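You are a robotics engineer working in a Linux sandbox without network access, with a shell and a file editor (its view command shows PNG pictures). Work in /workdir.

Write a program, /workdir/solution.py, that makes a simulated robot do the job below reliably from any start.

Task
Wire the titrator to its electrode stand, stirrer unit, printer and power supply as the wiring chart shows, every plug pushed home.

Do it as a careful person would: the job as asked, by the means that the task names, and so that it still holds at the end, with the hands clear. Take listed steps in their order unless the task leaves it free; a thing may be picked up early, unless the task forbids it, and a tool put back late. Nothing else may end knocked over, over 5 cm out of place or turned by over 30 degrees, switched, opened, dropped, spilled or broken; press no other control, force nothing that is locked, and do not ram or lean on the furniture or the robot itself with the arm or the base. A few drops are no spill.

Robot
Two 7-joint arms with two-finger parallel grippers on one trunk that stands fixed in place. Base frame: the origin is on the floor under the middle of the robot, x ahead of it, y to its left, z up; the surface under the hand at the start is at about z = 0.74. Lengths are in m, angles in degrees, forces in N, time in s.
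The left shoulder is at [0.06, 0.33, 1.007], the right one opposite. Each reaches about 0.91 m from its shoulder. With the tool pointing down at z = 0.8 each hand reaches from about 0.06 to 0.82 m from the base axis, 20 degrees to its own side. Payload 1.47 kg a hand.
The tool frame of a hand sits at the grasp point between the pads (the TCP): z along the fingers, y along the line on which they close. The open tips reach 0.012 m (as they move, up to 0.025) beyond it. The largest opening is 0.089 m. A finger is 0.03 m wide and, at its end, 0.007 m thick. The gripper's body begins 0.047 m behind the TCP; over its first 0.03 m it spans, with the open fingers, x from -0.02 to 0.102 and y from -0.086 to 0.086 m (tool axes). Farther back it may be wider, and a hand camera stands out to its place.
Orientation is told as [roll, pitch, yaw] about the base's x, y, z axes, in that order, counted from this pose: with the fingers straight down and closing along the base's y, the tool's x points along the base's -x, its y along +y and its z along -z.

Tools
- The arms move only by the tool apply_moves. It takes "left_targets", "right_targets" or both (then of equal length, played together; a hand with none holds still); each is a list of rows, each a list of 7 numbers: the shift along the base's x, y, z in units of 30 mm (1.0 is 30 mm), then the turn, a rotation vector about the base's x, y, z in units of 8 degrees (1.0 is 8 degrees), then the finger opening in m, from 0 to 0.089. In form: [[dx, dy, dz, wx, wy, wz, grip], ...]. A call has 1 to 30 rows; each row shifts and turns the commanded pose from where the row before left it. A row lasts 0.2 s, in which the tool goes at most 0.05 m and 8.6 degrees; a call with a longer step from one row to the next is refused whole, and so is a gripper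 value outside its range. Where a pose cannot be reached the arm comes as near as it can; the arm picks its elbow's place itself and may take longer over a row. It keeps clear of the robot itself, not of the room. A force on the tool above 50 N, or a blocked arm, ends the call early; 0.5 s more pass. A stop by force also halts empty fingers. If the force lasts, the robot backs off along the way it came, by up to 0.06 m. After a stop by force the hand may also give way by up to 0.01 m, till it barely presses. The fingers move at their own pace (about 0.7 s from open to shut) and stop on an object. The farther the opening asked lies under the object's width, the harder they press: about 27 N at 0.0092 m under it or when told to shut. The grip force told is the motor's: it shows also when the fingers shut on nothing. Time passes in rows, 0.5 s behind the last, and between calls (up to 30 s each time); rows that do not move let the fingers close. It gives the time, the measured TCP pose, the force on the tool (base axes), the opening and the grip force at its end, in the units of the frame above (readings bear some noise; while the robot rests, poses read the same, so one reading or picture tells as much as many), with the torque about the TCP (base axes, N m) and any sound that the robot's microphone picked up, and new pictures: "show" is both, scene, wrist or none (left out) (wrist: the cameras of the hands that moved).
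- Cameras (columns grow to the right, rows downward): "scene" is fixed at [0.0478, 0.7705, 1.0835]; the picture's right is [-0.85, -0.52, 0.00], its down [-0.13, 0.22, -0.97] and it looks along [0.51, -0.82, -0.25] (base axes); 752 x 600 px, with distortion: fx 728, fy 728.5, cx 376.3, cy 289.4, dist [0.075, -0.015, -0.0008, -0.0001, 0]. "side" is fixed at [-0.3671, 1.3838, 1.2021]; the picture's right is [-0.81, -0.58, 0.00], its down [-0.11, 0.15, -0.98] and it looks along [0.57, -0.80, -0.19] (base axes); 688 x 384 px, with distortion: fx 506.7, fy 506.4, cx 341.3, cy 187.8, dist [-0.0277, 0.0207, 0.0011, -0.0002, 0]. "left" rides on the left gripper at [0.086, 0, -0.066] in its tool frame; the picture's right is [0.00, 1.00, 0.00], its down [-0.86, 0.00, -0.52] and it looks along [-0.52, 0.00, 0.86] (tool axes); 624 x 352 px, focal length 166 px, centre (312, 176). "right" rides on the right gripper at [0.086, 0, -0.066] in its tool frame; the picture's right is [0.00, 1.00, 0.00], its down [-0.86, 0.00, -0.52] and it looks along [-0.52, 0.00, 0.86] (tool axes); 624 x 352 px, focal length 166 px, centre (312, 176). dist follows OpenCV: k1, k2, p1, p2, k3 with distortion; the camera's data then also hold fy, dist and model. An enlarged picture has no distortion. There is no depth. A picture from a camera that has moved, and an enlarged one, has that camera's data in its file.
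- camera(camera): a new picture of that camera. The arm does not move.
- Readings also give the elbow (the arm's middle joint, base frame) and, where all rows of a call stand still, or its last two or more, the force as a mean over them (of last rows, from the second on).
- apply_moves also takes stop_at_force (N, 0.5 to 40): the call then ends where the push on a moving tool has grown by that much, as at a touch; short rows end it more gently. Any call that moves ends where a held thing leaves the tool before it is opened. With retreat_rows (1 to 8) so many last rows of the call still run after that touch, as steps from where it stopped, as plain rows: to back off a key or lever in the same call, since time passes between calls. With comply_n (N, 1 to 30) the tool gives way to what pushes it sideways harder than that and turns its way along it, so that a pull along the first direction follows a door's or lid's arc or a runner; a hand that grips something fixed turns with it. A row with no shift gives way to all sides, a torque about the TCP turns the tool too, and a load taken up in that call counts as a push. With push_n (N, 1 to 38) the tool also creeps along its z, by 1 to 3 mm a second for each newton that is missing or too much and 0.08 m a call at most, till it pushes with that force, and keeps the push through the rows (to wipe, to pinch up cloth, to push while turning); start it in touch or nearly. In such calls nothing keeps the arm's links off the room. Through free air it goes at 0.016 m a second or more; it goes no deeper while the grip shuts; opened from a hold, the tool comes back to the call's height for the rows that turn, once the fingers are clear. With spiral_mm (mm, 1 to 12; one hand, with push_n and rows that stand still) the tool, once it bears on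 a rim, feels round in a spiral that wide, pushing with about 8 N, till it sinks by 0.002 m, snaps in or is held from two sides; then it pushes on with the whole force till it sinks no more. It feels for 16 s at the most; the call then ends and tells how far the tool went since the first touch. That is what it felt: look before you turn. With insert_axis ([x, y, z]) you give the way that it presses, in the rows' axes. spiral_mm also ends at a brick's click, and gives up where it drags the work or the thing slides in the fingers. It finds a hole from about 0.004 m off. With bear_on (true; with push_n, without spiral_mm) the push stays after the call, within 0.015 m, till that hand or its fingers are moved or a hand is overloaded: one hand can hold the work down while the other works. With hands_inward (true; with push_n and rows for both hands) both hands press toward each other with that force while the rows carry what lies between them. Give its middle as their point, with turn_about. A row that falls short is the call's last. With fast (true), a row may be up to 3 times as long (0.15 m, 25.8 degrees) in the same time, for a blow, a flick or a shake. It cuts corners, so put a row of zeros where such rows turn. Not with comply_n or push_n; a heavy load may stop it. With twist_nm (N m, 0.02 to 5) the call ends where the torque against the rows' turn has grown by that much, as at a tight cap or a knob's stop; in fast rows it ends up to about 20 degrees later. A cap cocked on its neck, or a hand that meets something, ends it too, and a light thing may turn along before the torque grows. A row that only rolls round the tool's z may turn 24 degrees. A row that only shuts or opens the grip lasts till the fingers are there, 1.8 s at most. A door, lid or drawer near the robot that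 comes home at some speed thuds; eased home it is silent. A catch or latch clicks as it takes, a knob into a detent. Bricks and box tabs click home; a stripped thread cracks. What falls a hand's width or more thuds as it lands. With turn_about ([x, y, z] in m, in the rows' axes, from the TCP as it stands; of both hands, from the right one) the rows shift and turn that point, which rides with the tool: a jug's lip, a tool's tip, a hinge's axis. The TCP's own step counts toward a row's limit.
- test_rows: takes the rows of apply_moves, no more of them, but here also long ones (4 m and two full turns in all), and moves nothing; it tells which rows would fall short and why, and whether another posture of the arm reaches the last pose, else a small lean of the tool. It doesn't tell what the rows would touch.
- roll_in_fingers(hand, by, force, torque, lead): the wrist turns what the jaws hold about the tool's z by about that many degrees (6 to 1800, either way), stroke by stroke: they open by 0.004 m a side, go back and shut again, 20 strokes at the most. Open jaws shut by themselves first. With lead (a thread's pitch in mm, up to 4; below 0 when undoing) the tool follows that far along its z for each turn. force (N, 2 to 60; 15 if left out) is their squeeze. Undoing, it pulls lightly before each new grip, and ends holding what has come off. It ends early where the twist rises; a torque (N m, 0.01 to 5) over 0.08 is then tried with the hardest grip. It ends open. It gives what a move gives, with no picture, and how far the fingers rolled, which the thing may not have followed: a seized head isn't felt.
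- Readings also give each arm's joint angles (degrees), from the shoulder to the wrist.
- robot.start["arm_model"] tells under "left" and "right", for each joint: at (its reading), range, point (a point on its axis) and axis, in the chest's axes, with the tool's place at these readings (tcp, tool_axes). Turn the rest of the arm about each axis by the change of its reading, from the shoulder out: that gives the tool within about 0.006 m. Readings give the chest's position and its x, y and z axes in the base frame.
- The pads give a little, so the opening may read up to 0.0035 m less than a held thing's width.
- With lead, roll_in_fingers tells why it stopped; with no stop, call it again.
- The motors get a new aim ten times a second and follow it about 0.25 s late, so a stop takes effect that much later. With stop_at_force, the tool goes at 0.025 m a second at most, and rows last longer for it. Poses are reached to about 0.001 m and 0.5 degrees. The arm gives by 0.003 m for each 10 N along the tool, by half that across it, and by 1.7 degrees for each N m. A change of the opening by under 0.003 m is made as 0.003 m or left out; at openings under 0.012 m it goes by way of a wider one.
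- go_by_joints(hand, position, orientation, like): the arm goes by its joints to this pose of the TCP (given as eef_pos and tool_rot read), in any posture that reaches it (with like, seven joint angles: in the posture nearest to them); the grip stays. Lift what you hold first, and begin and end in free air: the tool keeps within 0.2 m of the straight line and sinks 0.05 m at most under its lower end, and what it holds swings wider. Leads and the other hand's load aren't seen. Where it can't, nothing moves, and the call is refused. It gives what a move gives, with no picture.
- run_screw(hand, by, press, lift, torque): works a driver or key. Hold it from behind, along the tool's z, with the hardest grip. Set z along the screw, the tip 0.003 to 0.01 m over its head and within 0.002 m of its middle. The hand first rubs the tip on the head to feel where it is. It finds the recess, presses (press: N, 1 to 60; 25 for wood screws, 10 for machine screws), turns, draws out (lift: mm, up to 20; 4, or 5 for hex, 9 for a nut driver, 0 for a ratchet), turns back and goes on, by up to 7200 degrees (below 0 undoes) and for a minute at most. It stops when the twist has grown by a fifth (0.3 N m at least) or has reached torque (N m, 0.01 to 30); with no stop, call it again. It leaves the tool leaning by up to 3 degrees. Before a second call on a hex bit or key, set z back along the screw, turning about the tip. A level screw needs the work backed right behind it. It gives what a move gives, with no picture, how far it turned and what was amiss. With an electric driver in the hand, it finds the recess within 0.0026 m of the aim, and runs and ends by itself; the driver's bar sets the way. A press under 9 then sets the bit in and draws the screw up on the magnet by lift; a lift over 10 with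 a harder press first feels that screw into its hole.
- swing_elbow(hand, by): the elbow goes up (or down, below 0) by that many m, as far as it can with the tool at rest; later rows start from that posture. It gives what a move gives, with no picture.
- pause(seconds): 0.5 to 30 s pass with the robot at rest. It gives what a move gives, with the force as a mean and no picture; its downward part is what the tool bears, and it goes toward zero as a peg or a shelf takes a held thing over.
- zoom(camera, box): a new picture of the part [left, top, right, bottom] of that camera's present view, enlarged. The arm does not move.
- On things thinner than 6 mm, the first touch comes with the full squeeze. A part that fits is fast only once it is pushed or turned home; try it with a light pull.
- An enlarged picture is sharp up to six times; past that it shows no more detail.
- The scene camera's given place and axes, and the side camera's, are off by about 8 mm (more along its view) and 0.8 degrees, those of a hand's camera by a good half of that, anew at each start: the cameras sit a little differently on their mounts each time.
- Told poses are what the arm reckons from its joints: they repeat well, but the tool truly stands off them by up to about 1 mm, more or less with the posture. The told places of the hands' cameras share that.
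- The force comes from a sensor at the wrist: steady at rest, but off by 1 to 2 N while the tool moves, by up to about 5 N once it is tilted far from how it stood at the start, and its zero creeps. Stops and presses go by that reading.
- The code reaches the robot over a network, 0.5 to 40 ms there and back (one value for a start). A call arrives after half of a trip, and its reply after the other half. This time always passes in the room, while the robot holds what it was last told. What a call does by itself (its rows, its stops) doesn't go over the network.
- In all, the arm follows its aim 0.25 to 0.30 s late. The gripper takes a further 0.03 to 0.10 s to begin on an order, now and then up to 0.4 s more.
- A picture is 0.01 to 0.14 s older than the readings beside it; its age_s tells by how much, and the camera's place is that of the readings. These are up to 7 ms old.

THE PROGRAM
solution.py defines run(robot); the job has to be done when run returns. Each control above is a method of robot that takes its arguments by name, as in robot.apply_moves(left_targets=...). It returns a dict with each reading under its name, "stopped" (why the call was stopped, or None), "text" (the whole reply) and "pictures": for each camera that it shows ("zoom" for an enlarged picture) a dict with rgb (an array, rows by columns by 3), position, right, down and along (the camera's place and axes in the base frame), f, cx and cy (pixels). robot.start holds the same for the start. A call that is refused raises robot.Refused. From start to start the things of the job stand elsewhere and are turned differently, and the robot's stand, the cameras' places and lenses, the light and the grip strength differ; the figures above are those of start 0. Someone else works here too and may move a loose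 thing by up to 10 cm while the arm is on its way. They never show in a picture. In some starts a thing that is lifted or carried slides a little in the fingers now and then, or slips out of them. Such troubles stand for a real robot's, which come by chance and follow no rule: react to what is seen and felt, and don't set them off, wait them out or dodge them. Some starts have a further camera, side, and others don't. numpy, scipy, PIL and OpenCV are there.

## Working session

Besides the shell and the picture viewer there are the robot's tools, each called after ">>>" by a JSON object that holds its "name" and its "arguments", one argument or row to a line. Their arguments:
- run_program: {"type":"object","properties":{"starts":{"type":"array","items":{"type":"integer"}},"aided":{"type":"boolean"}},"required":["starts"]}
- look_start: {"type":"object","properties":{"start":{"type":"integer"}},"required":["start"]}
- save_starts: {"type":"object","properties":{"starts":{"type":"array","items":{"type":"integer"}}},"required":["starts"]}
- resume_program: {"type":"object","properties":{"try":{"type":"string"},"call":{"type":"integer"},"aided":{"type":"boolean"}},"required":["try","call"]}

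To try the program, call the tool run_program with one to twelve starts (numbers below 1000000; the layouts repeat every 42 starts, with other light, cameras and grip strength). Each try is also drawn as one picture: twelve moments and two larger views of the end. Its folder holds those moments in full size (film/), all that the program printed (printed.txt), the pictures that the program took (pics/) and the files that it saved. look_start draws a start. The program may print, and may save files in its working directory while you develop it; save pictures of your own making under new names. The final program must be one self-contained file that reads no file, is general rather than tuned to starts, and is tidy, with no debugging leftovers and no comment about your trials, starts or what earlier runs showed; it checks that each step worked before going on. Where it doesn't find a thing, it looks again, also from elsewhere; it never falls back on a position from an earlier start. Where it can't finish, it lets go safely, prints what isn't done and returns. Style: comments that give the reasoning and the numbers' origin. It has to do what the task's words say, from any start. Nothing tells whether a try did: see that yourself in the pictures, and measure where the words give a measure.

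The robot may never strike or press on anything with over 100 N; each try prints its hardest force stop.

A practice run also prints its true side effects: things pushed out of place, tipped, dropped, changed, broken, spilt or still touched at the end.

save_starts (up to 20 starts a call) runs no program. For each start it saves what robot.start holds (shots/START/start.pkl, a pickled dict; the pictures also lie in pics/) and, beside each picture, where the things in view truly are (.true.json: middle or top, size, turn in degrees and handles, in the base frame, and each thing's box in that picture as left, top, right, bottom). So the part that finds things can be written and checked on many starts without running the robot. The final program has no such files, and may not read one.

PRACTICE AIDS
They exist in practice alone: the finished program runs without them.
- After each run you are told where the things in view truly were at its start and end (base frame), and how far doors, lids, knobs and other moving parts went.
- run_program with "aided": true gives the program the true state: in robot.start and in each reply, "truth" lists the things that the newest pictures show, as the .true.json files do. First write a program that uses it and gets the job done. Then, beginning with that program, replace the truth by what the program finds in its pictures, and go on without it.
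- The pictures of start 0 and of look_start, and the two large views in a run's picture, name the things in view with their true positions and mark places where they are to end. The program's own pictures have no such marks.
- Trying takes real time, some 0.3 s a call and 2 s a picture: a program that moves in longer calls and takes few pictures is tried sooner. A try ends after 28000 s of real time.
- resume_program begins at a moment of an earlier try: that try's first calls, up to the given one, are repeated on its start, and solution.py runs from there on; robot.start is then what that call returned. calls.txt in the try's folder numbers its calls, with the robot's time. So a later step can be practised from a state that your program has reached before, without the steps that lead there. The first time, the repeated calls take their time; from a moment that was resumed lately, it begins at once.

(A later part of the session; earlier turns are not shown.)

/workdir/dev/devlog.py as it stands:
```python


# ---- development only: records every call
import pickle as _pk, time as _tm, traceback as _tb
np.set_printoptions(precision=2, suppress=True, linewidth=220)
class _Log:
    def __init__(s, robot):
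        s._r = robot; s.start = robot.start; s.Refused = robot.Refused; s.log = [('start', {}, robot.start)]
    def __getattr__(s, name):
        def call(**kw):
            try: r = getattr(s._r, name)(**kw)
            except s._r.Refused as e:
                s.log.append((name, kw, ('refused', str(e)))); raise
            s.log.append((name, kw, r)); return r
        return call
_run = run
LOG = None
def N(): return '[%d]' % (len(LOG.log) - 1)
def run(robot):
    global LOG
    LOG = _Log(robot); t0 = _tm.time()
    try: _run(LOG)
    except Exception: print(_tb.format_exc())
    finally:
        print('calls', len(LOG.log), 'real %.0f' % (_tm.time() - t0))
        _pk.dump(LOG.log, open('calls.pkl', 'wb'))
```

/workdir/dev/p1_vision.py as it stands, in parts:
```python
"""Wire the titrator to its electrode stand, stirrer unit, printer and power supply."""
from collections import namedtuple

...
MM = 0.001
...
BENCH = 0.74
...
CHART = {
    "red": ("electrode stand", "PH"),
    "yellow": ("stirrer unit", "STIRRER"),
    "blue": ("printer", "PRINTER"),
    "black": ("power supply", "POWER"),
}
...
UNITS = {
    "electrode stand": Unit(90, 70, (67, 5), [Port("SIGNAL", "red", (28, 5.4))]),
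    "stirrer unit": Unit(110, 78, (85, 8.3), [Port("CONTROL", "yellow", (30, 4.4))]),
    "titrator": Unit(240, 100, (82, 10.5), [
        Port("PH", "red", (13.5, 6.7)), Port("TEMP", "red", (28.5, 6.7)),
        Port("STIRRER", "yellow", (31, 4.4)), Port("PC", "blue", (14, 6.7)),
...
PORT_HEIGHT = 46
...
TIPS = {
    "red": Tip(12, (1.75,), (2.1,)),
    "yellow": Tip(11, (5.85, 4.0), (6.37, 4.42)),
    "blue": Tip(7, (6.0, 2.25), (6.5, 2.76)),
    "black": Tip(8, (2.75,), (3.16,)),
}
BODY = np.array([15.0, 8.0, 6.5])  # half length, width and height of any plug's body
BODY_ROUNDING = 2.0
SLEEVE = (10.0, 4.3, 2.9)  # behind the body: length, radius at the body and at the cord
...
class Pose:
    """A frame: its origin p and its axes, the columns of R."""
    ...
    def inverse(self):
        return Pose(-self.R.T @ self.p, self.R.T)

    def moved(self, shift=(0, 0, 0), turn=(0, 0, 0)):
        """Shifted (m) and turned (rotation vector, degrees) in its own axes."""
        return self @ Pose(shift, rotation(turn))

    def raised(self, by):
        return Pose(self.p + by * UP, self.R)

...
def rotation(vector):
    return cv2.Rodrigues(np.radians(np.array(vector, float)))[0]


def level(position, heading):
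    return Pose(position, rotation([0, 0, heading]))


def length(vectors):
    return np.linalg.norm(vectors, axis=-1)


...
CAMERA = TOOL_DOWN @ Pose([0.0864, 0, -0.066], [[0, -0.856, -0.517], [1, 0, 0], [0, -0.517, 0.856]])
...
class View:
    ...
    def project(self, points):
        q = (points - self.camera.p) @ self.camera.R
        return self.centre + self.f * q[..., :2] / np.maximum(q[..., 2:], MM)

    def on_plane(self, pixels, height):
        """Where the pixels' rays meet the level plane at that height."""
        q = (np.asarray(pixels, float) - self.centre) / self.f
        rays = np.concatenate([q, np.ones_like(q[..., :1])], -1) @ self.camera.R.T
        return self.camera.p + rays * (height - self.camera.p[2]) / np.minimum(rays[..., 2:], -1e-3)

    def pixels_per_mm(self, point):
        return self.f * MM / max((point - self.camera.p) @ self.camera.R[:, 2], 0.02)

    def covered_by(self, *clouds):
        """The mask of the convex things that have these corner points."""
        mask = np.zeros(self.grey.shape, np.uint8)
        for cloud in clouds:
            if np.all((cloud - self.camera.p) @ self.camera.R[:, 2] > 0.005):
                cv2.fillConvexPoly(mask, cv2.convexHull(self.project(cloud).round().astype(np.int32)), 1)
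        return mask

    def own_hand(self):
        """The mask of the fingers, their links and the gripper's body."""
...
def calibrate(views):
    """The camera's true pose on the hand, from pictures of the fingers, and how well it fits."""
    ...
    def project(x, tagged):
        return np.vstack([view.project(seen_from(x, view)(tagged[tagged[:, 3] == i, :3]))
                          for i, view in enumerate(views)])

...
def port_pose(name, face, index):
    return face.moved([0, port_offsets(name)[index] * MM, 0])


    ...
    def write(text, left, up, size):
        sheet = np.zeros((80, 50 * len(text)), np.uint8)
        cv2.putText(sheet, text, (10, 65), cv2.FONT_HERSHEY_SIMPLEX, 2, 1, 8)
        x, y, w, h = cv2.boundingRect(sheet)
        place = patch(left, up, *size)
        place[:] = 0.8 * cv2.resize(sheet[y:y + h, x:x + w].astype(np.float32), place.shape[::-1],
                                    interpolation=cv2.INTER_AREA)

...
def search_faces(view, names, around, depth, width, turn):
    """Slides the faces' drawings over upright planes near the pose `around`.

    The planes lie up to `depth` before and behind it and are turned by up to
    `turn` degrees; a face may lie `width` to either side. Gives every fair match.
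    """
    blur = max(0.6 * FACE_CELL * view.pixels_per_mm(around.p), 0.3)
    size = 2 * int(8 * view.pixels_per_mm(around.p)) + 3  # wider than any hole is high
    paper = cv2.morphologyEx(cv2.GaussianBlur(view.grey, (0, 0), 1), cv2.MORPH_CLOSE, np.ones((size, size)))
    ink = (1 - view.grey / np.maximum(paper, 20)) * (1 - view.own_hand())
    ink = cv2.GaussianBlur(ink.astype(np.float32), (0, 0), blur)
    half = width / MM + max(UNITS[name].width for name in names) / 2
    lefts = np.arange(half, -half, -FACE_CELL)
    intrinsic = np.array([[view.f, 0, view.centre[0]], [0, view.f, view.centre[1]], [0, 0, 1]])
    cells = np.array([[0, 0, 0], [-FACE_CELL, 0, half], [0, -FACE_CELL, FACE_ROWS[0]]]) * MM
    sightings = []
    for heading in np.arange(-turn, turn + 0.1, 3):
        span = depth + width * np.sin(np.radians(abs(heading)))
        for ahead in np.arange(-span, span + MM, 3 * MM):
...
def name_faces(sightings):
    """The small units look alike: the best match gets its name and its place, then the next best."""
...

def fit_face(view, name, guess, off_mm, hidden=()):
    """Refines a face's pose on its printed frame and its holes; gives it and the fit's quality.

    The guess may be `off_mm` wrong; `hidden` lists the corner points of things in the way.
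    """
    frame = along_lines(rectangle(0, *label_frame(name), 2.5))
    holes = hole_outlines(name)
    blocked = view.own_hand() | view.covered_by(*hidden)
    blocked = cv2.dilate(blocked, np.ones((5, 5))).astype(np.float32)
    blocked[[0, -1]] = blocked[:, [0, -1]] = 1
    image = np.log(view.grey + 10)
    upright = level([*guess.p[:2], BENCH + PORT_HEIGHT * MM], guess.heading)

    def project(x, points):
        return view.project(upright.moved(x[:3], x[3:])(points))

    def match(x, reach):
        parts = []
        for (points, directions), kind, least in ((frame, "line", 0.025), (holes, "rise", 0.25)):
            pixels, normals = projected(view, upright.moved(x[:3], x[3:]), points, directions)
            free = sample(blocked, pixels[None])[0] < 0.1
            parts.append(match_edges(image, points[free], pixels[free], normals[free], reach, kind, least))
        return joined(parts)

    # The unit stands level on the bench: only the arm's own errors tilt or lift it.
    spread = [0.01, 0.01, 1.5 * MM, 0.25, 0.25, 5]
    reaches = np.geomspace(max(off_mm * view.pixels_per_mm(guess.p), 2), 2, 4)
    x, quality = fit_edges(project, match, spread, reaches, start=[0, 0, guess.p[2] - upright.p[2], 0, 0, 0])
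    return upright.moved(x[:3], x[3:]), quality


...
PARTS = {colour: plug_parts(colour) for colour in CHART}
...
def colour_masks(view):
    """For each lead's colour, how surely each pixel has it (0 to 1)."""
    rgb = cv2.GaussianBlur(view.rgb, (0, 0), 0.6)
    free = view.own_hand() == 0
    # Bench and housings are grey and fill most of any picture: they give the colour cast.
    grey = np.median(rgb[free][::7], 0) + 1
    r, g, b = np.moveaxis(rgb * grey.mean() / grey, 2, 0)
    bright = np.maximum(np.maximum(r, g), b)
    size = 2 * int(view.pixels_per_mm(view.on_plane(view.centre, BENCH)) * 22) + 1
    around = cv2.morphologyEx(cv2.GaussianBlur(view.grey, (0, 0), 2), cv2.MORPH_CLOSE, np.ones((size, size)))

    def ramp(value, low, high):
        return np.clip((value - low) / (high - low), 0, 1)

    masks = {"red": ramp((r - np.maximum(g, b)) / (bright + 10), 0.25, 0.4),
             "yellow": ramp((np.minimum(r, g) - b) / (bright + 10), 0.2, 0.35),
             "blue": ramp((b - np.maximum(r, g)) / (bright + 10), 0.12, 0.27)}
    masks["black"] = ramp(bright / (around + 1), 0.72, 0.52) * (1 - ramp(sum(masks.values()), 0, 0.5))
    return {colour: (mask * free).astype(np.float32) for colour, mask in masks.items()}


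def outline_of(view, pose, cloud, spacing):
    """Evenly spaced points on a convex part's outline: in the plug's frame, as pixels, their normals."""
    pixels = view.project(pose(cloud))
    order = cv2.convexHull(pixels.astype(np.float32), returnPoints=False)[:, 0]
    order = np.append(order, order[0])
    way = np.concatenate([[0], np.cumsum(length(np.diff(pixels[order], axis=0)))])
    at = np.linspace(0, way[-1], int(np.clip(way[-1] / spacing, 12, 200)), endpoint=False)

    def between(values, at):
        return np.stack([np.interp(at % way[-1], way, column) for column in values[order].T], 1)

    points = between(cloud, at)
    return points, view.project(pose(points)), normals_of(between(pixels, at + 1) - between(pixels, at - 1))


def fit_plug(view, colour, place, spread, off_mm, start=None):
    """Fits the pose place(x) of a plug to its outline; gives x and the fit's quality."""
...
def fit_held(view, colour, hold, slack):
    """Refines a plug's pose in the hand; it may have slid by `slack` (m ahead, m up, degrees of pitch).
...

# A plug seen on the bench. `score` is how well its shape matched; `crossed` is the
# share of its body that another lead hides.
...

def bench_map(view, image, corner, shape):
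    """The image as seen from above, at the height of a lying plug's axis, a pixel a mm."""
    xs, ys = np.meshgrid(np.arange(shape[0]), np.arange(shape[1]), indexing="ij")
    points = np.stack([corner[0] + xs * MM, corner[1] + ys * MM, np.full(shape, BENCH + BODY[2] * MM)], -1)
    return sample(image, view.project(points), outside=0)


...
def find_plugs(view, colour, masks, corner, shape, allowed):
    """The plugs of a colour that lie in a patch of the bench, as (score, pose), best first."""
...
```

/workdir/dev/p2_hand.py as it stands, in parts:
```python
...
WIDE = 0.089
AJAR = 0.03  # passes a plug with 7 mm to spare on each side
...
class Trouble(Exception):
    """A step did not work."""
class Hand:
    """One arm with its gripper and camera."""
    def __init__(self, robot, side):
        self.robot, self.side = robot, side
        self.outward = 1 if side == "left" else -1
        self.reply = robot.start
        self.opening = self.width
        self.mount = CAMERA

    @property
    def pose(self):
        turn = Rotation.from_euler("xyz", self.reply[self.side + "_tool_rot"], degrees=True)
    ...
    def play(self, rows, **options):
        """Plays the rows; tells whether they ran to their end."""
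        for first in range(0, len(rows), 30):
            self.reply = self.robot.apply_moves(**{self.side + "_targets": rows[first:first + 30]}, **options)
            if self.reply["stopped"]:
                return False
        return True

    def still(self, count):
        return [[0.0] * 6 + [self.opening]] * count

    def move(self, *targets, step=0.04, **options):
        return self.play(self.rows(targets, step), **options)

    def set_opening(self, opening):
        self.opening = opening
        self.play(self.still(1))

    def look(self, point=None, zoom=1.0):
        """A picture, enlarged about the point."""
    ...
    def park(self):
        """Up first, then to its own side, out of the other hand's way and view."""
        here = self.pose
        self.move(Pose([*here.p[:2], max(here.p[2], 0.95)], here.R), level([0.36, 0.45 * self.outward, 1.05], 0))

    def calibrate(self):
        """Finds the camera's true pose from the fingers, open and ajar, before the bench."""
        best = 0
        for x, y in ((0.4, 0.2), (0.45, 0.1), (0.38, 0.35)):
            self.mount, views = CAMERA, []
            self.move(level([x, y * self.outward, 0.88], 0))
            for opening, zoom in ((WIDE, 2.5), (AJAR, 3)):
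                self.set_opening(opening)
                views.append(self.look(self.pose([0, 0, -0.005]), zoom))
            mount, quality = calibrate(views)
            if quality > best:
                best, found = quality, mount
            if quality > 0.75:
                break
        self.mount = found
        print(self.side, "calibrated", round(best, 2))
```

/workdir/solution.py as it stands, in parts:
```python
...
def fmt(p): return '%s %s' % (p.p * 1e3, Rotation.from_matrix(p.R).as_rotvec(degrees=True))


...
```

```bash
cd /workdir && python3 - <<'E'
s=open('dev/p1_vision.py').read()
s=s.replace('BODY_ROUNDING = 2.0','BODY_ROUNDING = 2.6')
a=s.index('# A plug seen on the bench.'); b=s.index('def bench_map')
s=s[:a]+s[b:]
s=s.replace('''def fit_face(view, name, guess, off_mm, hidden=()):''','''def fit_face(view, name, guess, off_mm, hidden=(), known=False):''')
s=s.replace('''    The guess may be `off_mm` wrong; `hidden` lists the corner points of things in the way.
''','''    The guess may be `off_mm` wrong; `hidden` lists the corner points of things in the
    way. A `known` face was fitted just before, in a picture that showed more of it.
''')
s=s.replace('''    spread = [0.01, 0.01, 1.5 * MM, 0.25, 0.25, 5]
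''','''    spread = [1 * MM, 3 * MM, 0.7 * MM, 0.2, 0.2, 0.5] if known else [0.01, 0.01, 1.5 * MM, 0.25, 0.25, 5]
''')
s=s.replace('''    ink = (1 - view.grey / np.maximum(paper, 20)) * (1 - view.own_hand())
''','''    ink = (1 - view.grey / np.maximum(paper, 20)) * (1 - (view.own_hand() | coloured(view)))
''')
s=s.replace('''    blocked = view.own_hand() | view.covered_by(*hidden)
''','''    blocked = view.own_hand() | view.covered_by(*hidden) | coloured(view)
''')
s=s.replace('''def outline_of(''','''def coloured(view):
    """The mask of the red, yellow and blue leads."""
    masks = colour_masks(view)
    mask = (masks["red"] + masks["yellow"] + masks["blue"] > 0.9).astype(np.uint8)
    return cv2.dilate(cv2.morphologyEx(mask, cv2.MORPH_OPEN, np.ones((3, 3))), np.ones((5, 5)))


def outline_of(''')
s=s.replace('''    size = 2 * int(view.pixels_per_mm(view.on_plane(view.centre, BENCH)) * 22) + 1
''','''    size = 2 * int(22 * view.f * MM / max(view.camera.p[2] - BENCH, 0.1)) + 1  # wider than a plug
''')
open('dev/p1_vision.py','w').write(s)

s=open('dev/p2_hand.py').read()
s=s.replace('''        print(self.side, "calibrated", round(best, 2))
''','''        dbg(self.side, "calibrated", round(best, 2), fmt(CAMERA.inverse() @ found))
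''')
s=s.replace('''    def set_opening(self''','''    def nudge(self, shift, turn=(0, 0, 0), **options):
        """A slow step (m; rotation vector, degrees) from where the hand was last told to be."""
        count = int(length(shift) / MM - 0.01) + 1
        row = [*map(float, np.divide(shift, count * 0.03)), *map(float, np.divide(turn, count * 8)), self.opening]
        # The still rows at the end make the force reading a mean at rest.
        return self.play([row] * count + self.still(2), **options)

    def heard(self, sound):
        return any(line.startswith("heard") and sound in line for line in self.reply["text"].split("\\n"))

    def set_opening(self''')
s=s.replace('''        self.mount = CAMERA

    @property''','''        self.mount = CAMERA
        self.parked = False

    @property''')
s=s.replace('''        for first in range(0, len(rows), 30):
''','''        self.parked = False
        for first in range(0, len(rows), 30):
''')
s=s.replace('''        here = self.pose
        self.move(Pose([*here.p[:2], max(here.p[2], 0.95)], here.R), level([0.36, 0.45 * self.outward, 1.05], 0))
''','''        if not self.parked:
            here = self.pose
            self.move(Pose([*here.p[:2], max(here.p[2], 0.95)], here.R), level([0.33, 0.5 * self.outward, 1.08], 0))
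            self.parked = True
''')
open('dev/p2_hand.py','w').write(s)

s=open('dev/devlog.py').read()
s=s.replace('''def run(robot):
    global LOG
''','''def fmt(p): return '%s%s' % (np.round(p.p * 1e3, 1), np.round(Rotation.from_matrix(p.R).as_rotvec(degrees=True), 1))
DBG = []
def dbg(*a):
    DBG.append(' '.join([N()] + [fmt(x) if isinstance(x, Pose) else '%.2f' % x if isinstance(x, (float, np.floating)) else str(x) for x in a]))
def run(robot):
    global LOG
''').replace('''        _pk.dump(LOG.log''','''        import re
        open('dbg.txt', 'w').write(re.sub(' +', ' ', '\\n'.join(DBG)).replace('[ ', '[').replace(' ]', ']') + '\\n')
        _pk.dump(LOG.log''')
open('dev/devlog.py','w').write(s)
E
cat > dev/p3_job.py <<'E'


# ---------------------------------------------------------------- the order of the work

Socket = namedtuple("Socket", "colour unit index")
SOCKETS = [Socket(colour, name, index) for colour, (unit, port) in CHART.items()
           for name, index in ((unit, 0), ("titrator", [p.name for p in UNITS["titrator"].ports].index(port)))]
CORD = 0.45  # a cord's length


def partner(socket):
    return next(other for other in SOCKETS if other.colour == socket.colour and other != socket)


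def cord_between(first, second):
    """About how a cord runs, seen from above: the curve of its length that leaves both plugs straight."""
    t = np.linspace(0, 1, 40)[:, None]
    weights = np.hstack([(1 - t) ** 3, 3 * t * (1 - t) ** 2, 3 * t ** 2 * (1 - t), t ** 3])
    for handle in np.arange(0.04, 0.4, 0.02):
        curve = weights @ np.array([first([-0.025, 0, 0]), first([-handle, 0, 0]),
                                    second([-handle, 0, 0]), second([-0.025, 0, 0])])[:, :2]
        if length(np.diff(curve, axis=0)).sum() > CORD:
            break
    return curve


def best_order(lying, seats):
    """The order for the lying plugs that keeps moved cords farthest from the plugs still to be taken.

    Both arguments give a plug's pose for each socket: on the bench, and plugged in.
    """
    @lru_cache(maxsize=None)
    def cord(socket, partner_lies):
        other = partner(socket)
        return cord_between(seats[socket], lying[other] if partner_lies else seats[other])

    def risk(socket, left):
        plug, total = lying[socket], 0.0
        for other in set(SOCKETS) - left:
            # Only a cord's first half is foreseeable from this end; it hangs highest there, too.
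            curve = cord(other, partner(other) in left)[:20]
            nearness = np.exp(-(length(curve - plug.p[:2]) / 0.03) ** 2) * np.linspace(1, 0.5, 20)
            total += nearness.max()
        if partner(socket) in left:
            # Carried far from its partner, a plug drags that one round.
            total += 3 * max(length(seats[socket].p - lying[partner(socket)].p) - 0.18, 0)
        return total

    @lru_cache(maxsize=None)
    def cheapest(left):
        options = [(risk(socket, left) + cheapest(left - {socket})[0], [socket] + cheapest(left - {socket})[1])
                   for socket in sorted(left)]
        return min(options, default=(0.0, []))

    dbg("plan", cheapest(frozenset(lying))[0])
    return cheapest(frozenset(lying))[1]


# ---------------------------------------------------------------- the job

# The hand on a plug, in the plug's frame. The fingers' front edges stay 7 mm
# behind the plug's shoulder, and their ends 2 mm over the bench.
GRIP = Pose([-0.008, 0, 0.0205])
STIFFNESS = 2500  # N/m: what it takes to bend the arm, as measured in pushing
PUSH_LIMIT = 38  # N: plugs take up to 30, and rub in their ports


class Job:
    def __init__(self, robot):
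        self.left, self.right = self.hands = Hand(robot, "left"), Hand(robot, "right")
        self.faces = {}  # where each unit's face was last seen
        self.lying = {}  # for each empty socket, where its plug was last seen
        self.done = set()

    def port(self, socket):
        """A port's pose, level: where a plug's shoulder ends up."""
        pose = port_pose(socket.unit, self.faces[socket.unit], socket.index)
        return level(pose.p, pose.heading)

    def seat(self, socket):
        return self.port(socket).moved([-BODY[0] * MM, 0, 0])

    def hand_for(self, colour):
        """Each hand wires the units on its side of the titrator."""
        return self.left if self.faces[CHART[colour][0]].p[1] > self.faces["titrator"].p[1] else self.right

    def take_turn(self, hand):
        (self.right if hand is self.left else self.left).park()

    # ------------------------------------------------------------ looking round

    def survey(self):
        """Calibrates the hands' cameras and finds the units."""
        sightings = []
        for attempt, (x, y, z) in enumerate(((0.38, 0.17, 0.92), (0.33, 0.3, 0.94), (0.43, 0.1, 0.95))):
            for hand in self.hands:
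                self.take_turn(hand)
                if attempt == 0:
                    hand.calibrate()
                hand.opening = WIDE
                hand.move(level([x, y * hand.outward, z], 0).moved(turn=[0, -35, 0]))
                for aside in (0, 0.3):
                    spot = level([x + 0.19, (y + aside) * hand.outward, BENCH + PORT_HEIGHT * MM], 0)
                    sightings += search_faces(hand.look(spot.p, 2), list(UNITS), spot, 0.16, 0.25, 21)
            named = name_faces(sightings)
            self.faces = {name: sighting.pose for name, sighting in named.items()}
            dbg("survey", *[x for n, s in named.items() for x in (n[:3], s.score, s.pose)])
            if len(named) == len(UNITS):
                return
        raise Trouble("not found: " + ", ".join(set(UNITS) - set(self.faces)))

    def on_open_bench(self, point):
        """Whether a point lies in front of the unit that is nearest to it sideways."""
        local = {name: face.inverse()(point) for name, face in self.faces.items()}
        nearest = min(local, key=lambda name: abs(local[name][1]) - UNITS[name].width * MM / 2)
        return local[nearest][0] < -0.006

    def plugs_in(self, view, colour, masks, middle, reach):
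        """The plugs of a colour that lie within `reach` of a point, best match first."""
        plugged = [view.on_plane(view.project(self.seat(socket).p), BENCH + BODY[2] * MM) for socket in self.done]

        def allowed(point):
            return self.on_open_bench(point) and all(length(point - p) > 0.015 for p in plugged)

        size = int(2 * reach / MM)
        found = find_plugs(view, colour, masks, middle[:2] - reach, (size, size), allowed)
        dbg("  plugs", colour, *[x for f in found for x in f])
        return [pose for score, pose in found if score > 0.5]

    def look_for_plugs(self, hand, shift=(0, 0)):
        """Looks down on the bench from high up, for the loose plugs of this hand's leads."""
        self.take_turn(hand)
        colours = [colour for colour in CHART if self.hand_for(colour) is hand]
        wanted = [s for s in SOCKETS if s.colour in colours and s not in self.done]
        ys = [self.lying[s].p[1] if s in self.lying else self.port(s).p[1] for s in wanted]
        x = np.mean([self.port(s).p[0] for s in wanted])
        hand.opening = AJAR
        hand.move(level([x - 0.12 + shift[0], (min(ys) + max(ys)) / 2 + shift[1], 1.0], 0))
        # The upper part of the picture, short of the fingers, shows the bench from the front edge to the units.
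        view = hand.look(hand.pose([-0.12, 0, -0.26]), 1.7)
        masks = colour_masks(view)
        for colour in colours:
            empty = sorted((s for s in wanted if s.colour == colour), key=lambda s: self.port(s).p[1])
            plugs = self.plugs_in(view, colour, masks, view.hand.p, 0.4)[:len(empty)] if empty else []
            if len(plugs) < len(empty):
                empty.sort(key=lambda s: min((length(self.lying.get(s, self.port(s)).p - p.p) for p in plugs), default=0))
            # The left plug goes to the left socket: crossed over, the stiff cord stands up in a loop.
            leftward = rotation([0, 0, 90]) @ sum((plug.R[:, 0] for plug in plugs), np.array([0.5, 0, 0]))
            for socket in empty:
                self.lying.pop(socket, None)
            self.lying.update(zip(empty, sorted(plugs, key=lambda plug: plug.p @ leftward)))

    def find_face(self, hand, socket):
        """From just above and before a port, with a plug in the hand: where its unit stands now."""
        name, port = socket.unit, self.port(socket)
        # Off to the side where the cord trails, that and the fingers hide the least.
        other = partner(socket)
        trail = (self.lying.get(other) or self.port(other)).p[1] - port.p[1]
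        for aside in np.sign(trail) * np.array([0.055, -0.055]):
            self.carry(hand, port.moved([-0.08, aside, 0.09], [0, -30, 0]))
            face = self.faces[name]
            for zoom, names, reach in ((3 if name != "titrator" else 2.2, [name], 0.03), (1.6, list(UNITS), 0.13)):
                view = hand.look(face.p, zoom)
                sighting = name_faces(search_faces(view, names, face, reach, reach, 12 if reach < 0.1 else 30)).get(name)
                if sighting:
                    pose, quality = fit_face(view, name, sighting.pose, 2.5)
                    dbg("  face", name, sighting.score, face.inverse() @ sighting.pose, "fit", face.inverse() @ pose, quality)
                    if quality > 0.55:
                        self.faces[name] = pose
                        return
        raise Trouble(f"the {name} is not to be seen")

    # ------------------------------------------------------------ taking a plug

    def grasp(self, hand, socket):
        """Takes a socket's plug off the bench; gives its pose in the hand."""
        colour, plug = socket.colour, self.lying[socket]
        hand.opening = AJAR
        hand.move((plug @ GRIP).raised(0.12))
        for _ in range(3):
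            hand.move((plug @ GRIP).raised(0.035), step=0.02)
            view = hand.look(plug.p, 3.3)
            masks = colour_masks(view)
            near = [p for p in self.plugs_in(view, colour, masks, plug.p, 0.04) if length(p.p - plug.p) < 0.025]
            if not near:
                raise Trouble(f"the {colour} plug is no longer where it was")
            guess = near[0]
            x, quality = fit_plug(view, colour, lambda x: guess.moved(x[:3], [0, 0, x[3]]),
                                  [5 * MM, 5 * MM, 0.3 * MM, 5], 3)
            seen = level(guess([x[0], x[1], 0]), guess.heading + x[3])
            off, plug = plug.inverse() @ seen, seen
            dbg("  hover", off, quality)
            if length(off.p) < 0.008 and abs(off.heading) < 15:
                break
        self.lying[socket] = plug
        hand.move((plug @ GRIP).raised(0.016), plug @ GRIP, step=0.005, stop_at_force=6)
        short = hand.pose.p[2] - (plug @ GRIP).p[2]
        dbg("  down", (plug @ GRIP).inverse() @ hand.pose, bool(hand.reply["stopped"]))
        if short > 0.004:
            raise Trouble(f"the fingers met something beside the {colour} plug")
        hand.set_opening(0)
        if not 0.015 < hand.width < 0.0175:
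            raise Trouble(f"the {colour} plug is not squarely in the fingers ({hand.width / MM:.1f} mm)")
        hold = Pose((hand.pose.inverse() @ plug).p * [1, 0, 1])
        view = hand.look(hand.pose(hold([0.005, 0, 0])), 4)
        hold, quality = fit_held(view, colour, hold, (4 * MM, 0.5 * MM, 2))
        dbg("  held", hand.width * 1e3, hand.reply[hand.side + "_gripper_force"], hold, quality)
        return hold

    def carry(self, hand, *targets):
        """Moves with a plug in the hand, and stops if its cord catches or it meets something."""
        free = hand.move(*targets, step=0.012, stop_at_force=8)
        if hand.width < 0.011:
            raise Trouble("the plug slipped out of the fingers")
        if not free:
            raise Trouble("the plug or its cord caught on something: " + hand.reply["stopped"][:80])

    # ------------------------------------------------------------ plugging in

    def aim(self, socket, hold, depth):
        """The hand's pose with the plug's tip that deep in its port (before it, if below 0)."""
        reach = (BODY[0] + TIPS[socket.colour].length) * MM
        return self.port(socket).moved([depth - reach, 0, 0]) @ hold.inverse()

    def tip(self, hand, socket, hold):
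        """The tip's end, in the port's frame."""
        reach = (BODY[0] + TIPS[socket.colour].length) * MM
        return self.port(socket).inverse() @ hand.pose @ hold.moved([reach, 0, 0])

    def line_up(self, hand, socket, hold):
        """Sees plug and port in one picture, so that the camera's errors cancel; gives the new hold."""
        colour, name = socket.colour, socket.unit
        view = hand.look(self.port(socket)([-0.014, 0, 0]), 3.5)
        hold, held = fit_held(view, colour, hold, (2 * MM, 2 * MM, 3))
        hidden = [(view.hand @ hold)(part) for part in PARTS[colour]]
        face, seen = fit_face(view, name, self.faces[name], 3.5, hidden, known=True)
        dbg("  lineup hold", hold, held, "face", self.faces[name].inverse() @ face, seen)
        if held < 0.6 or seen < 0.5:
            raise Trouble(f"the {colour} plug and its port are not as expected")
        self.faces[name] = face
        return hold

    def give_way(self, hand, frame, zero, ahead):
        """One step along the frame's x. The bent arm strays sideways, so it also yields across that."""
        load = (hand.force - zero) @ frame.R
        across = np.clip(0.6 * load[1:] / STIFFNESS, -1.5 * MM, 1.5 * MM)
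        turn = Rotation.from_matrix(frame.R @ hand.pose.R.T).as_rotvec(degrees=True)
        hand.nudge(frame.R @ [ahead, *across], np.clip(0.7 * turn, -1, 1))
        return -(hand.force - zero) @ frame.R[:, 0]

    def plug_in(self, hand, socket, hold):
        self.carry(hand, self.aim(socket, hold, -0.025).raised(0.02), self.aim(socket, hold, -0.014))
        hold = self.line_up(hand, socket, hold)
        for _ in range(3):
            hand.move(self.aim(socket, hold, -0.004), step=0.004)
            dbg("  aimed", self.tip(hand, socket, hold))
            if length(self.tip(hand, socket, hold).p[1:]) < 0.5 * MM:
                break
        frame, zero = Pose(R=self.port(socket).R), hand.force
        upright = self.aim(socket, hold, 0)
        hand.nudge(frame([0.004 + TIPS[socket.colour].length * MM, 0, 0]), stop_at_force=2.5)
        dbg("  touch", self.tip(hand, socket, hold), (hand.force - zero) @ frame.R)
        snapped = hand.heard("snap")

        def step(ahead):
            load = (hand.force - zero) @ frame.R
            across = np.clip(0.6 * load[1:] / STIFFNESS, -1.5 * MM, 1.5 * MM)
            turn = Rotation.from_matrix(upright.R @ hand.pose.R.T).as_rotvec(degrees=True)
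            hand.nudge(frame([ahead, *across]), np.clip(0.7 * turn, -1, 1))
            dbg("    push", self.tip(hand, socket, hold), (hand.force - zero) @ frame.R, "SNAP" * hand.heard("snap"))
            return -(hand.force - zero) @ frame.R[:, 0]

        push, before = 0, -9
        for _ in range(45):
            if snapped or push > PUSH_LIMIT:
                break
            before, push = push, step(0.004 if push - before < 1.5 and push < 25 else 0.002)
            snapped = hand.heard("snap")
        hand.look(hand.pose(hold([0.02, 0, 0])), 3.5)
        slid = self.tip(hand, socket, hold).p[0] - (TIPS[socket.colour].length + 1) * MM
        for _ in range(6):
            if abs(push) < 2:
                break
            push = step(-push / STIFFNESS * 0.8)
        if snapped:
            for _ in range(4):
                push = step(-0.002)
            for _ in range(6):
                if abs(push) < 1.5:
                    break
                push = step(-push / STIFFNESS * 0.8)
        hand.look(hand.pose(hold([0.02, 0, 0])), 3.5)
        self.faces[socket.unit] = self.faces[socket.unit].moved([max(slid, 0), 0, 0])
        if not snapped:
            raise Trouble(f"the {socket.colour} plug did not go home")

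    def let_go(self, hand):
        hand.set_opening(0.024)
        hand.move(hand.pose.raised(0.1), step=0.02)

    def connect(self, hand, socket):
        dbg("CONNECT", hand.side, socket, self.lying[socket])
        try:
            hold = self.grasp(hand, socket)
            self.carry(hand, hand.pose.raised(0.08))
            self.find_face(hand, socket)
            self.plug_in(hand, socket, hold)
            self.done.add(socket)
            dbg("DONE", socket)
        except Trouble as trouble:
            dbg("TROUBLE", trouble)
        self.lying.pop(socket, None)
        self.let_go(hand)

    def work(self):
        self.survey()
        for hand in self.hands[::-1]:
            self.look_for_plugs(hand)
        hand, fresh = self.left, True
        for _ in range(11):
            if not self.lying:
                break
            socket = best_order(self.lying, {s: self.seat(s) for s in SOCKETS})[0]
            if self.hand_for(socket.colour) is not hand or not fresh:
                hand = self.hand_for(socket.colour)
                self.look_for_plugs(hand)
            if socket in self.lying:
                self.connect(hand, socket)
            fresh = any(s not in self.done and self.hand_for(s.colour) is hand for s in SOCKETS)
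            if fresh:
                self.look_for_plugs(hand)


def run(robot):
    job = Job(robot)
    try:
        job.work()
    except Trouble as trouble:
        print("Stopped:", trouble)
    for hand in job.hands:
        hand.park()
    for socket in SOCKETS:
        if socket not in job.done:
            print(f"Not done: the {socket.colour} lead is not plugged into the {socket.unit}.")
E
sed -i 's/^from collections import namedtuple/from collections import namedtuple\nfrom functools import lru_cache/' dev/p1_vision.py
cat > build.sh <<'E'
#!/bin/bash
# build.sh dev | final
cd /workdir
if [ "$1" = final ]; then cat dev/p1_vision.py dev/p2_hand.py dev/p3_job.py | grep -v '^ *dbg(' > solution.py
else cat dev/p1_vision.py dev/p2_hand.py dev/p3_job.py dev/devlog.py > solution.py; fi
python3 -c "import solution" && wc -l solution.py
E
chmod +x build.sh; ./build.sh dev
```

```text
1127 solution.py
```

>>> {"name": "run_program", "arguments": {
  "starts": [0,10,9,14],
  "aided": true
}}

```text
start 0: the program ran to its end; ended at 332 s after 208 calls; force stops 0; side effects: none; picture: runs/009_start0/film.png
truly, at the start (base frame, m): red lead middle [0.427, 0.01, 0.744]; red plug middle [0.532, 0.068, 0.747], turned -74.0 degrees; red plug middle [0.535, 0.003, 0.747], turned -76.0 degrees; yellow lead middle [0.477, 0.409, 0.742]; yellow plug middle [0.584, 0.378, 0.746], turned -121.0 degrees; yellow plug middle [0.556, 0.33, 0.746], turned -121.0 degrees; blue lead middle [0.457, -0.266, 0.742]; blue plug middle [0.563, -0.236, 0.746], turned -89.0 degrees; blue plug middle [0.564, -0.292, 0.746], turned -89.0 degrees; black lead middle [0.509, 0.022, 0.742]; black plug middle [0.616, -0.005, 0.746], turned -120.0 degrees; black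 plug middle [0.586, -0.056, 0.746], turned -114.0 degrees; printer middle [0.727, -0.208, 0.787], turned -96.0 degrees; power supply middle [0.697, -0.349, 0.779], turned -101.0 degrees
truly, at the end (base frame, m): red lead middle [0.466, -0.22, 0.746]; red plug middle [0.594, -0.217, 0.748], turned -94.0 degrees; red plug middle [0.541, -0.227, 0.747], turned -77.0 degrees; yellow lead middle [0.477, 0.409, 0.742]; yellow plug middle [0.584, 0.378, 0.746], turned -121.0 degrees; yellow plug middle [0.556, 0.33, 0.746], turned -121.0 degrees; blue lead middle [0.513, -0.245, 0.75]; blue plug middle [0.563, -0.241, 0.746], turned -87.0 degrees; blue plug middle [0.642, -0.2, 0.784], turned -95.0 degrees; black lead middle [0.536, -0.276, 0.761]; black plug middle [0.526, -0.282, 0.75], turned -170.0 degrees; black plug middle [0.61, -0.332, 0.785], turned -101.0 degrees
Not done: the red lead is not plugged into the electrode stand.
Not done: the red lead is not plugged into the titrator.
Not done: the yellow lead is not plugged into the stirrer unit.
Not done: the yellow lead is not plugged into the titrator.
Not done: the blue lead is not plugged into the titrator.
calls 209 real 495

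start 10: the program ran to its end; ended at 173 s after 125 calls; force stops 0; side effects: none; picture: runs/009_start10/film.png
truly, at the start (base frame, m): red lead middle [0.341, 0.195, 0.743]; red plug middle [0.454, 0.208, 0.746], turned -96.0 degrees; red plug middle [0.445, 0.154, 0.746], turned -98.0 degrees; yellow lead middle [0.283, 0.324, 0.743]; yellow plug middle [0.398, 0.359, 0.746], turned -88.0 degrees; yellow plug middle [0.382, 0.297, 0.747], turned -85.0 degrees; blue lead middle [0.276, -0.174, 0.742]; blue plug middle [0.38, -0.141, 0.746], turned -88.0 degrees; blue plug middle [0.383, -0.197, 0.746], turned -88.0 degrees; black lead middle [0.324, -0.007, 0.742]; black plug middle [0.433, 0.007, 0.746], turned -98.0 degrees; black plug middle [0.426, -0.049, 0.746], turned -98.0 degrees; printer middle [0.539, -0.154, 0.787], turned -89.0 degrees; stirrer unit middle [0.578, 0.257, 0.779], turned -88.0 degrees; titrator middle [0.57, 0.055, 0.821], turned -87.0 degrees; electrode stand middle [0.568, 0.394, 0.85], turned -77.0 degrees
truly, at the end (base frame, m): red lead middle [0.341, 0.195, 0.743]; red plug middle [0.454, 0.208, 0.746], turned -96.0 degrees; red plug middle [0.445, 0.154, 0.746], turned -98.0 degrees; yellow lead middle [0.283, 0.324, 0.743]; yellow plug middle [0.398, 0.359, 0.746], turned -88.0 degrees; yellow plug middle [0.382, 0.297, 0.747], turned -85.0 degrees; blue lead middle [0.276, -0.174, 0.742]; blue plug middle [0.38, -0.141, 0.746], turned -88.0 degrees; blue plug middle [0.383, -0.197, 0.746], turned -88.0 degrees; black lead middle [0.324, -0.007, 0.742]; black plug middle [0.433, 0.007, 0.746], turned -98.0 degrees; black plug middle [0.426, -0.049, 0.746], turned -98.0 degrees; electrode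 stand middle [0.568, 0.394, 0.85], turned -77.0 degrees; power supply middle [0.581, -0.283, 0.779], turned -99.0 degrees
Not done: the red lead is not plugged into the electrode stand.
Not done: the red lead is not plugged into the titrator.
Not done: the yellow lead is not plugged into the stirrer unit.
Not done: the yellow lead is not plugged into the titrator.
Not done: the blue lead is not plugged into the printer.
Not done: the blue lead is not plugged into the titrator.
Not done: the black lead is not plugged into the power supply.
Not done: the black lead is not plugged into the titrator.
calls 126 real 187

start 9: the program ran to its end; ended at 527 s after 324 calls; force stops 0; side effects: none; picture: runs/009_start9/film.png
truly, at the start (base frame, m): red lead middle [0.34, 0.138, 0.743]; red plug middle [0.436, 0.194, 0.747], turned -76.0 degrees; red plug middle [0.454, 0.141, 0.746], turned -75.0 degrees; yellow lead middle [0.366, 0.276, 0.742]; yellow plug middle [0.444, 0.355, 0.746], turned -59.0 degrees; yellow plug middle [0.474, 0.308, 0.746], turned -62.0 degrees; blue lead middle [0.373, -0.127, 0.742]; blue plug middle [0.476, -0.163, 0.746], turned -123.0 degrees; blue plug middle [0.446, -0.209, 0.746], turned -123.0 degrees; black lead middle [0.368, -0.082, 0.744]; black plug middle [0.471, -0.032, 0.746], turned -81.0 degrees; black plug middle [0.474, -0.087, 0.747], turned -84.0 degrees; printer middle [0.638, -0.105, 0.787], turned -90.0 degrees; titrator middle [0.613, 0.099, 0.821], turned -95.0 degrees; power supply middle [0.638, -0.23, 0.779], turned -90.0 degrees
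truly, at the end (base frame, m): red lead middle [0.429, 0.303, 0.758]; red plug middle [0.544, 0.431, 0.785], turned -90.0 degrees; red plug middle [0.532, 0.202, 0.783], turned -96.0 degrees; yellow lead middle [0.434, 0.255, 0.757]; yellow plug middle [0.548, 0.305, 0.784], turned -90.0 degrees; yellow plug middle [0.523, 0.127, 0.785], turned -98.0 degrees; blue lead middle [0.422, -0.037, 0.757]; blue plug middle [0.459, -0.093, 0.746], turned -113.0 degrees; blue plug middle [0.463, 0.087, 0.751], turned -18.0 degrees; black lead middle [0.43, -0.114, 0.758]; black plug middle [0.519, 0.011, 0.785], turned -93.0 degrees; black plug middle [0.549, -0.23, 0.785], turned -90.0 degrees; electrode stand middle [0.63, 0.429, 0.85], turned -91.0 degrees
Not done: the blue lead is not plugged into the titrator.
calls 325 real 843

start 14: the program ran to its end; ended at 416 s after 260 calls; force stops 0; side effects: none; picture: runs/009_start14/film.png
truly, at the start (base frame, m): red lead middle [0.475, 0.037, 0.742]; red plug middle [0.587, 0.032, 0.746], turned -107.0 degrees; red plug middle [0.571, -0.021, 0.746], turned -107.0 degrees; yellow lead middle [0.473, 0.298, 0.742]; yellow plug middle [0.582, 0.273, 0.746], turned -117.0 degrees; yellow plug middle [0.556, 0.224, 0.746], turned -118.0 degrees; blue lead middle [0.44, -0.204, 0.742]; blue plug middle [0.55, -0.202, 0.746], turned -103.0 degrees; blue plug middle [0.537, -0.256, 0.746], turned -103.0 degrees; black lead middle [0.483, -0.154, 0.744]; black plug middle [0.588, -0.084, 0.746], turned -66.0 degrees; black plug middle [0.611, -0.135, 0.746], turned -66.0 degrees; stirrer unit middle [0.715, 0.199, 0.779], turned -92.0 degrees; printer middle [0.738, -0.205, 0.787], turned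 -90.0 degrees; power supply middle [0.713, -0.324, 0.779], turned -86.0 degrees; electrode stand middle [0.738, 0.33, 0.85], turned -90.0 degrees
truly, at the end (base frame, m): red lead middle [0.59, 0.258, 0.773]; red plug middle [0.651, 0.33, 0.785], turned -90.0 degrees; red plug middle [0.652, 0.096, 0.785], turned -92.0 degrees; yellow lead middle [0.472, 0.298, 0.742]; yellow plug middle [0.582, 0.273, 0.746], turned -118.0 degrees; yellow plug middle [0.556, 0.224, 0.746], turned -118.0 degrees; blue lead middle [0.536, -0.132, 0.75]; blue plug middle [0.65, -0.057, 0.785], turned -90.0 degrees; blue plug middle [0.644, -0.199, 0.746], turned -103.0 degrees; black lead middle [0.521, -0.204, 0.759]; black plug middle [0.65, -0.095, 0.785], turned -90.0 degrees; black plug middle [0.624, -0.33, 0.785], turned -87.0 degrees
Not done: the yellow lead is not plugged into the stirrer unit.
Not done: the yellow lead is not plugged into the titrator.
calls 261 real 639
```

```bash
cd /workdir && ls && wc -l dev/*.py
```

```text
build.sh
dev
mont.py
pics
runs
shots
show.py
solution.py
start0
tab.py
v
   62 dev/ba.py
   61 dev/ba2.py
   86 dev/ba3.py
   32 dev/devlog.py
   27 dev/e1.py
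   32 dev/e2.py
   27 dev/e3.py
   86 dev/e4.py
   20 dev/f1.py
   18 dev/f2.py
   48 dev/geo.py
   55 dev/lib.py
  641 dev/p1_vision.py
  110 dev/p2_hand.py
  344 dev/p3_job.py
   36 dev/rp.py
   28 dev/t1.py
    8 dev/t10.py
   13 dev/t11.py
   24 dev/t12.py
   28 dev/t2.py
   15 dev/t3.py
   23 dev/t4.py
   21 dev/t5.py
   13 dev/t6.py
   19 dev/t7.py
   14 dev/t8.py
   13 dev/t9.py
 1904 total
```

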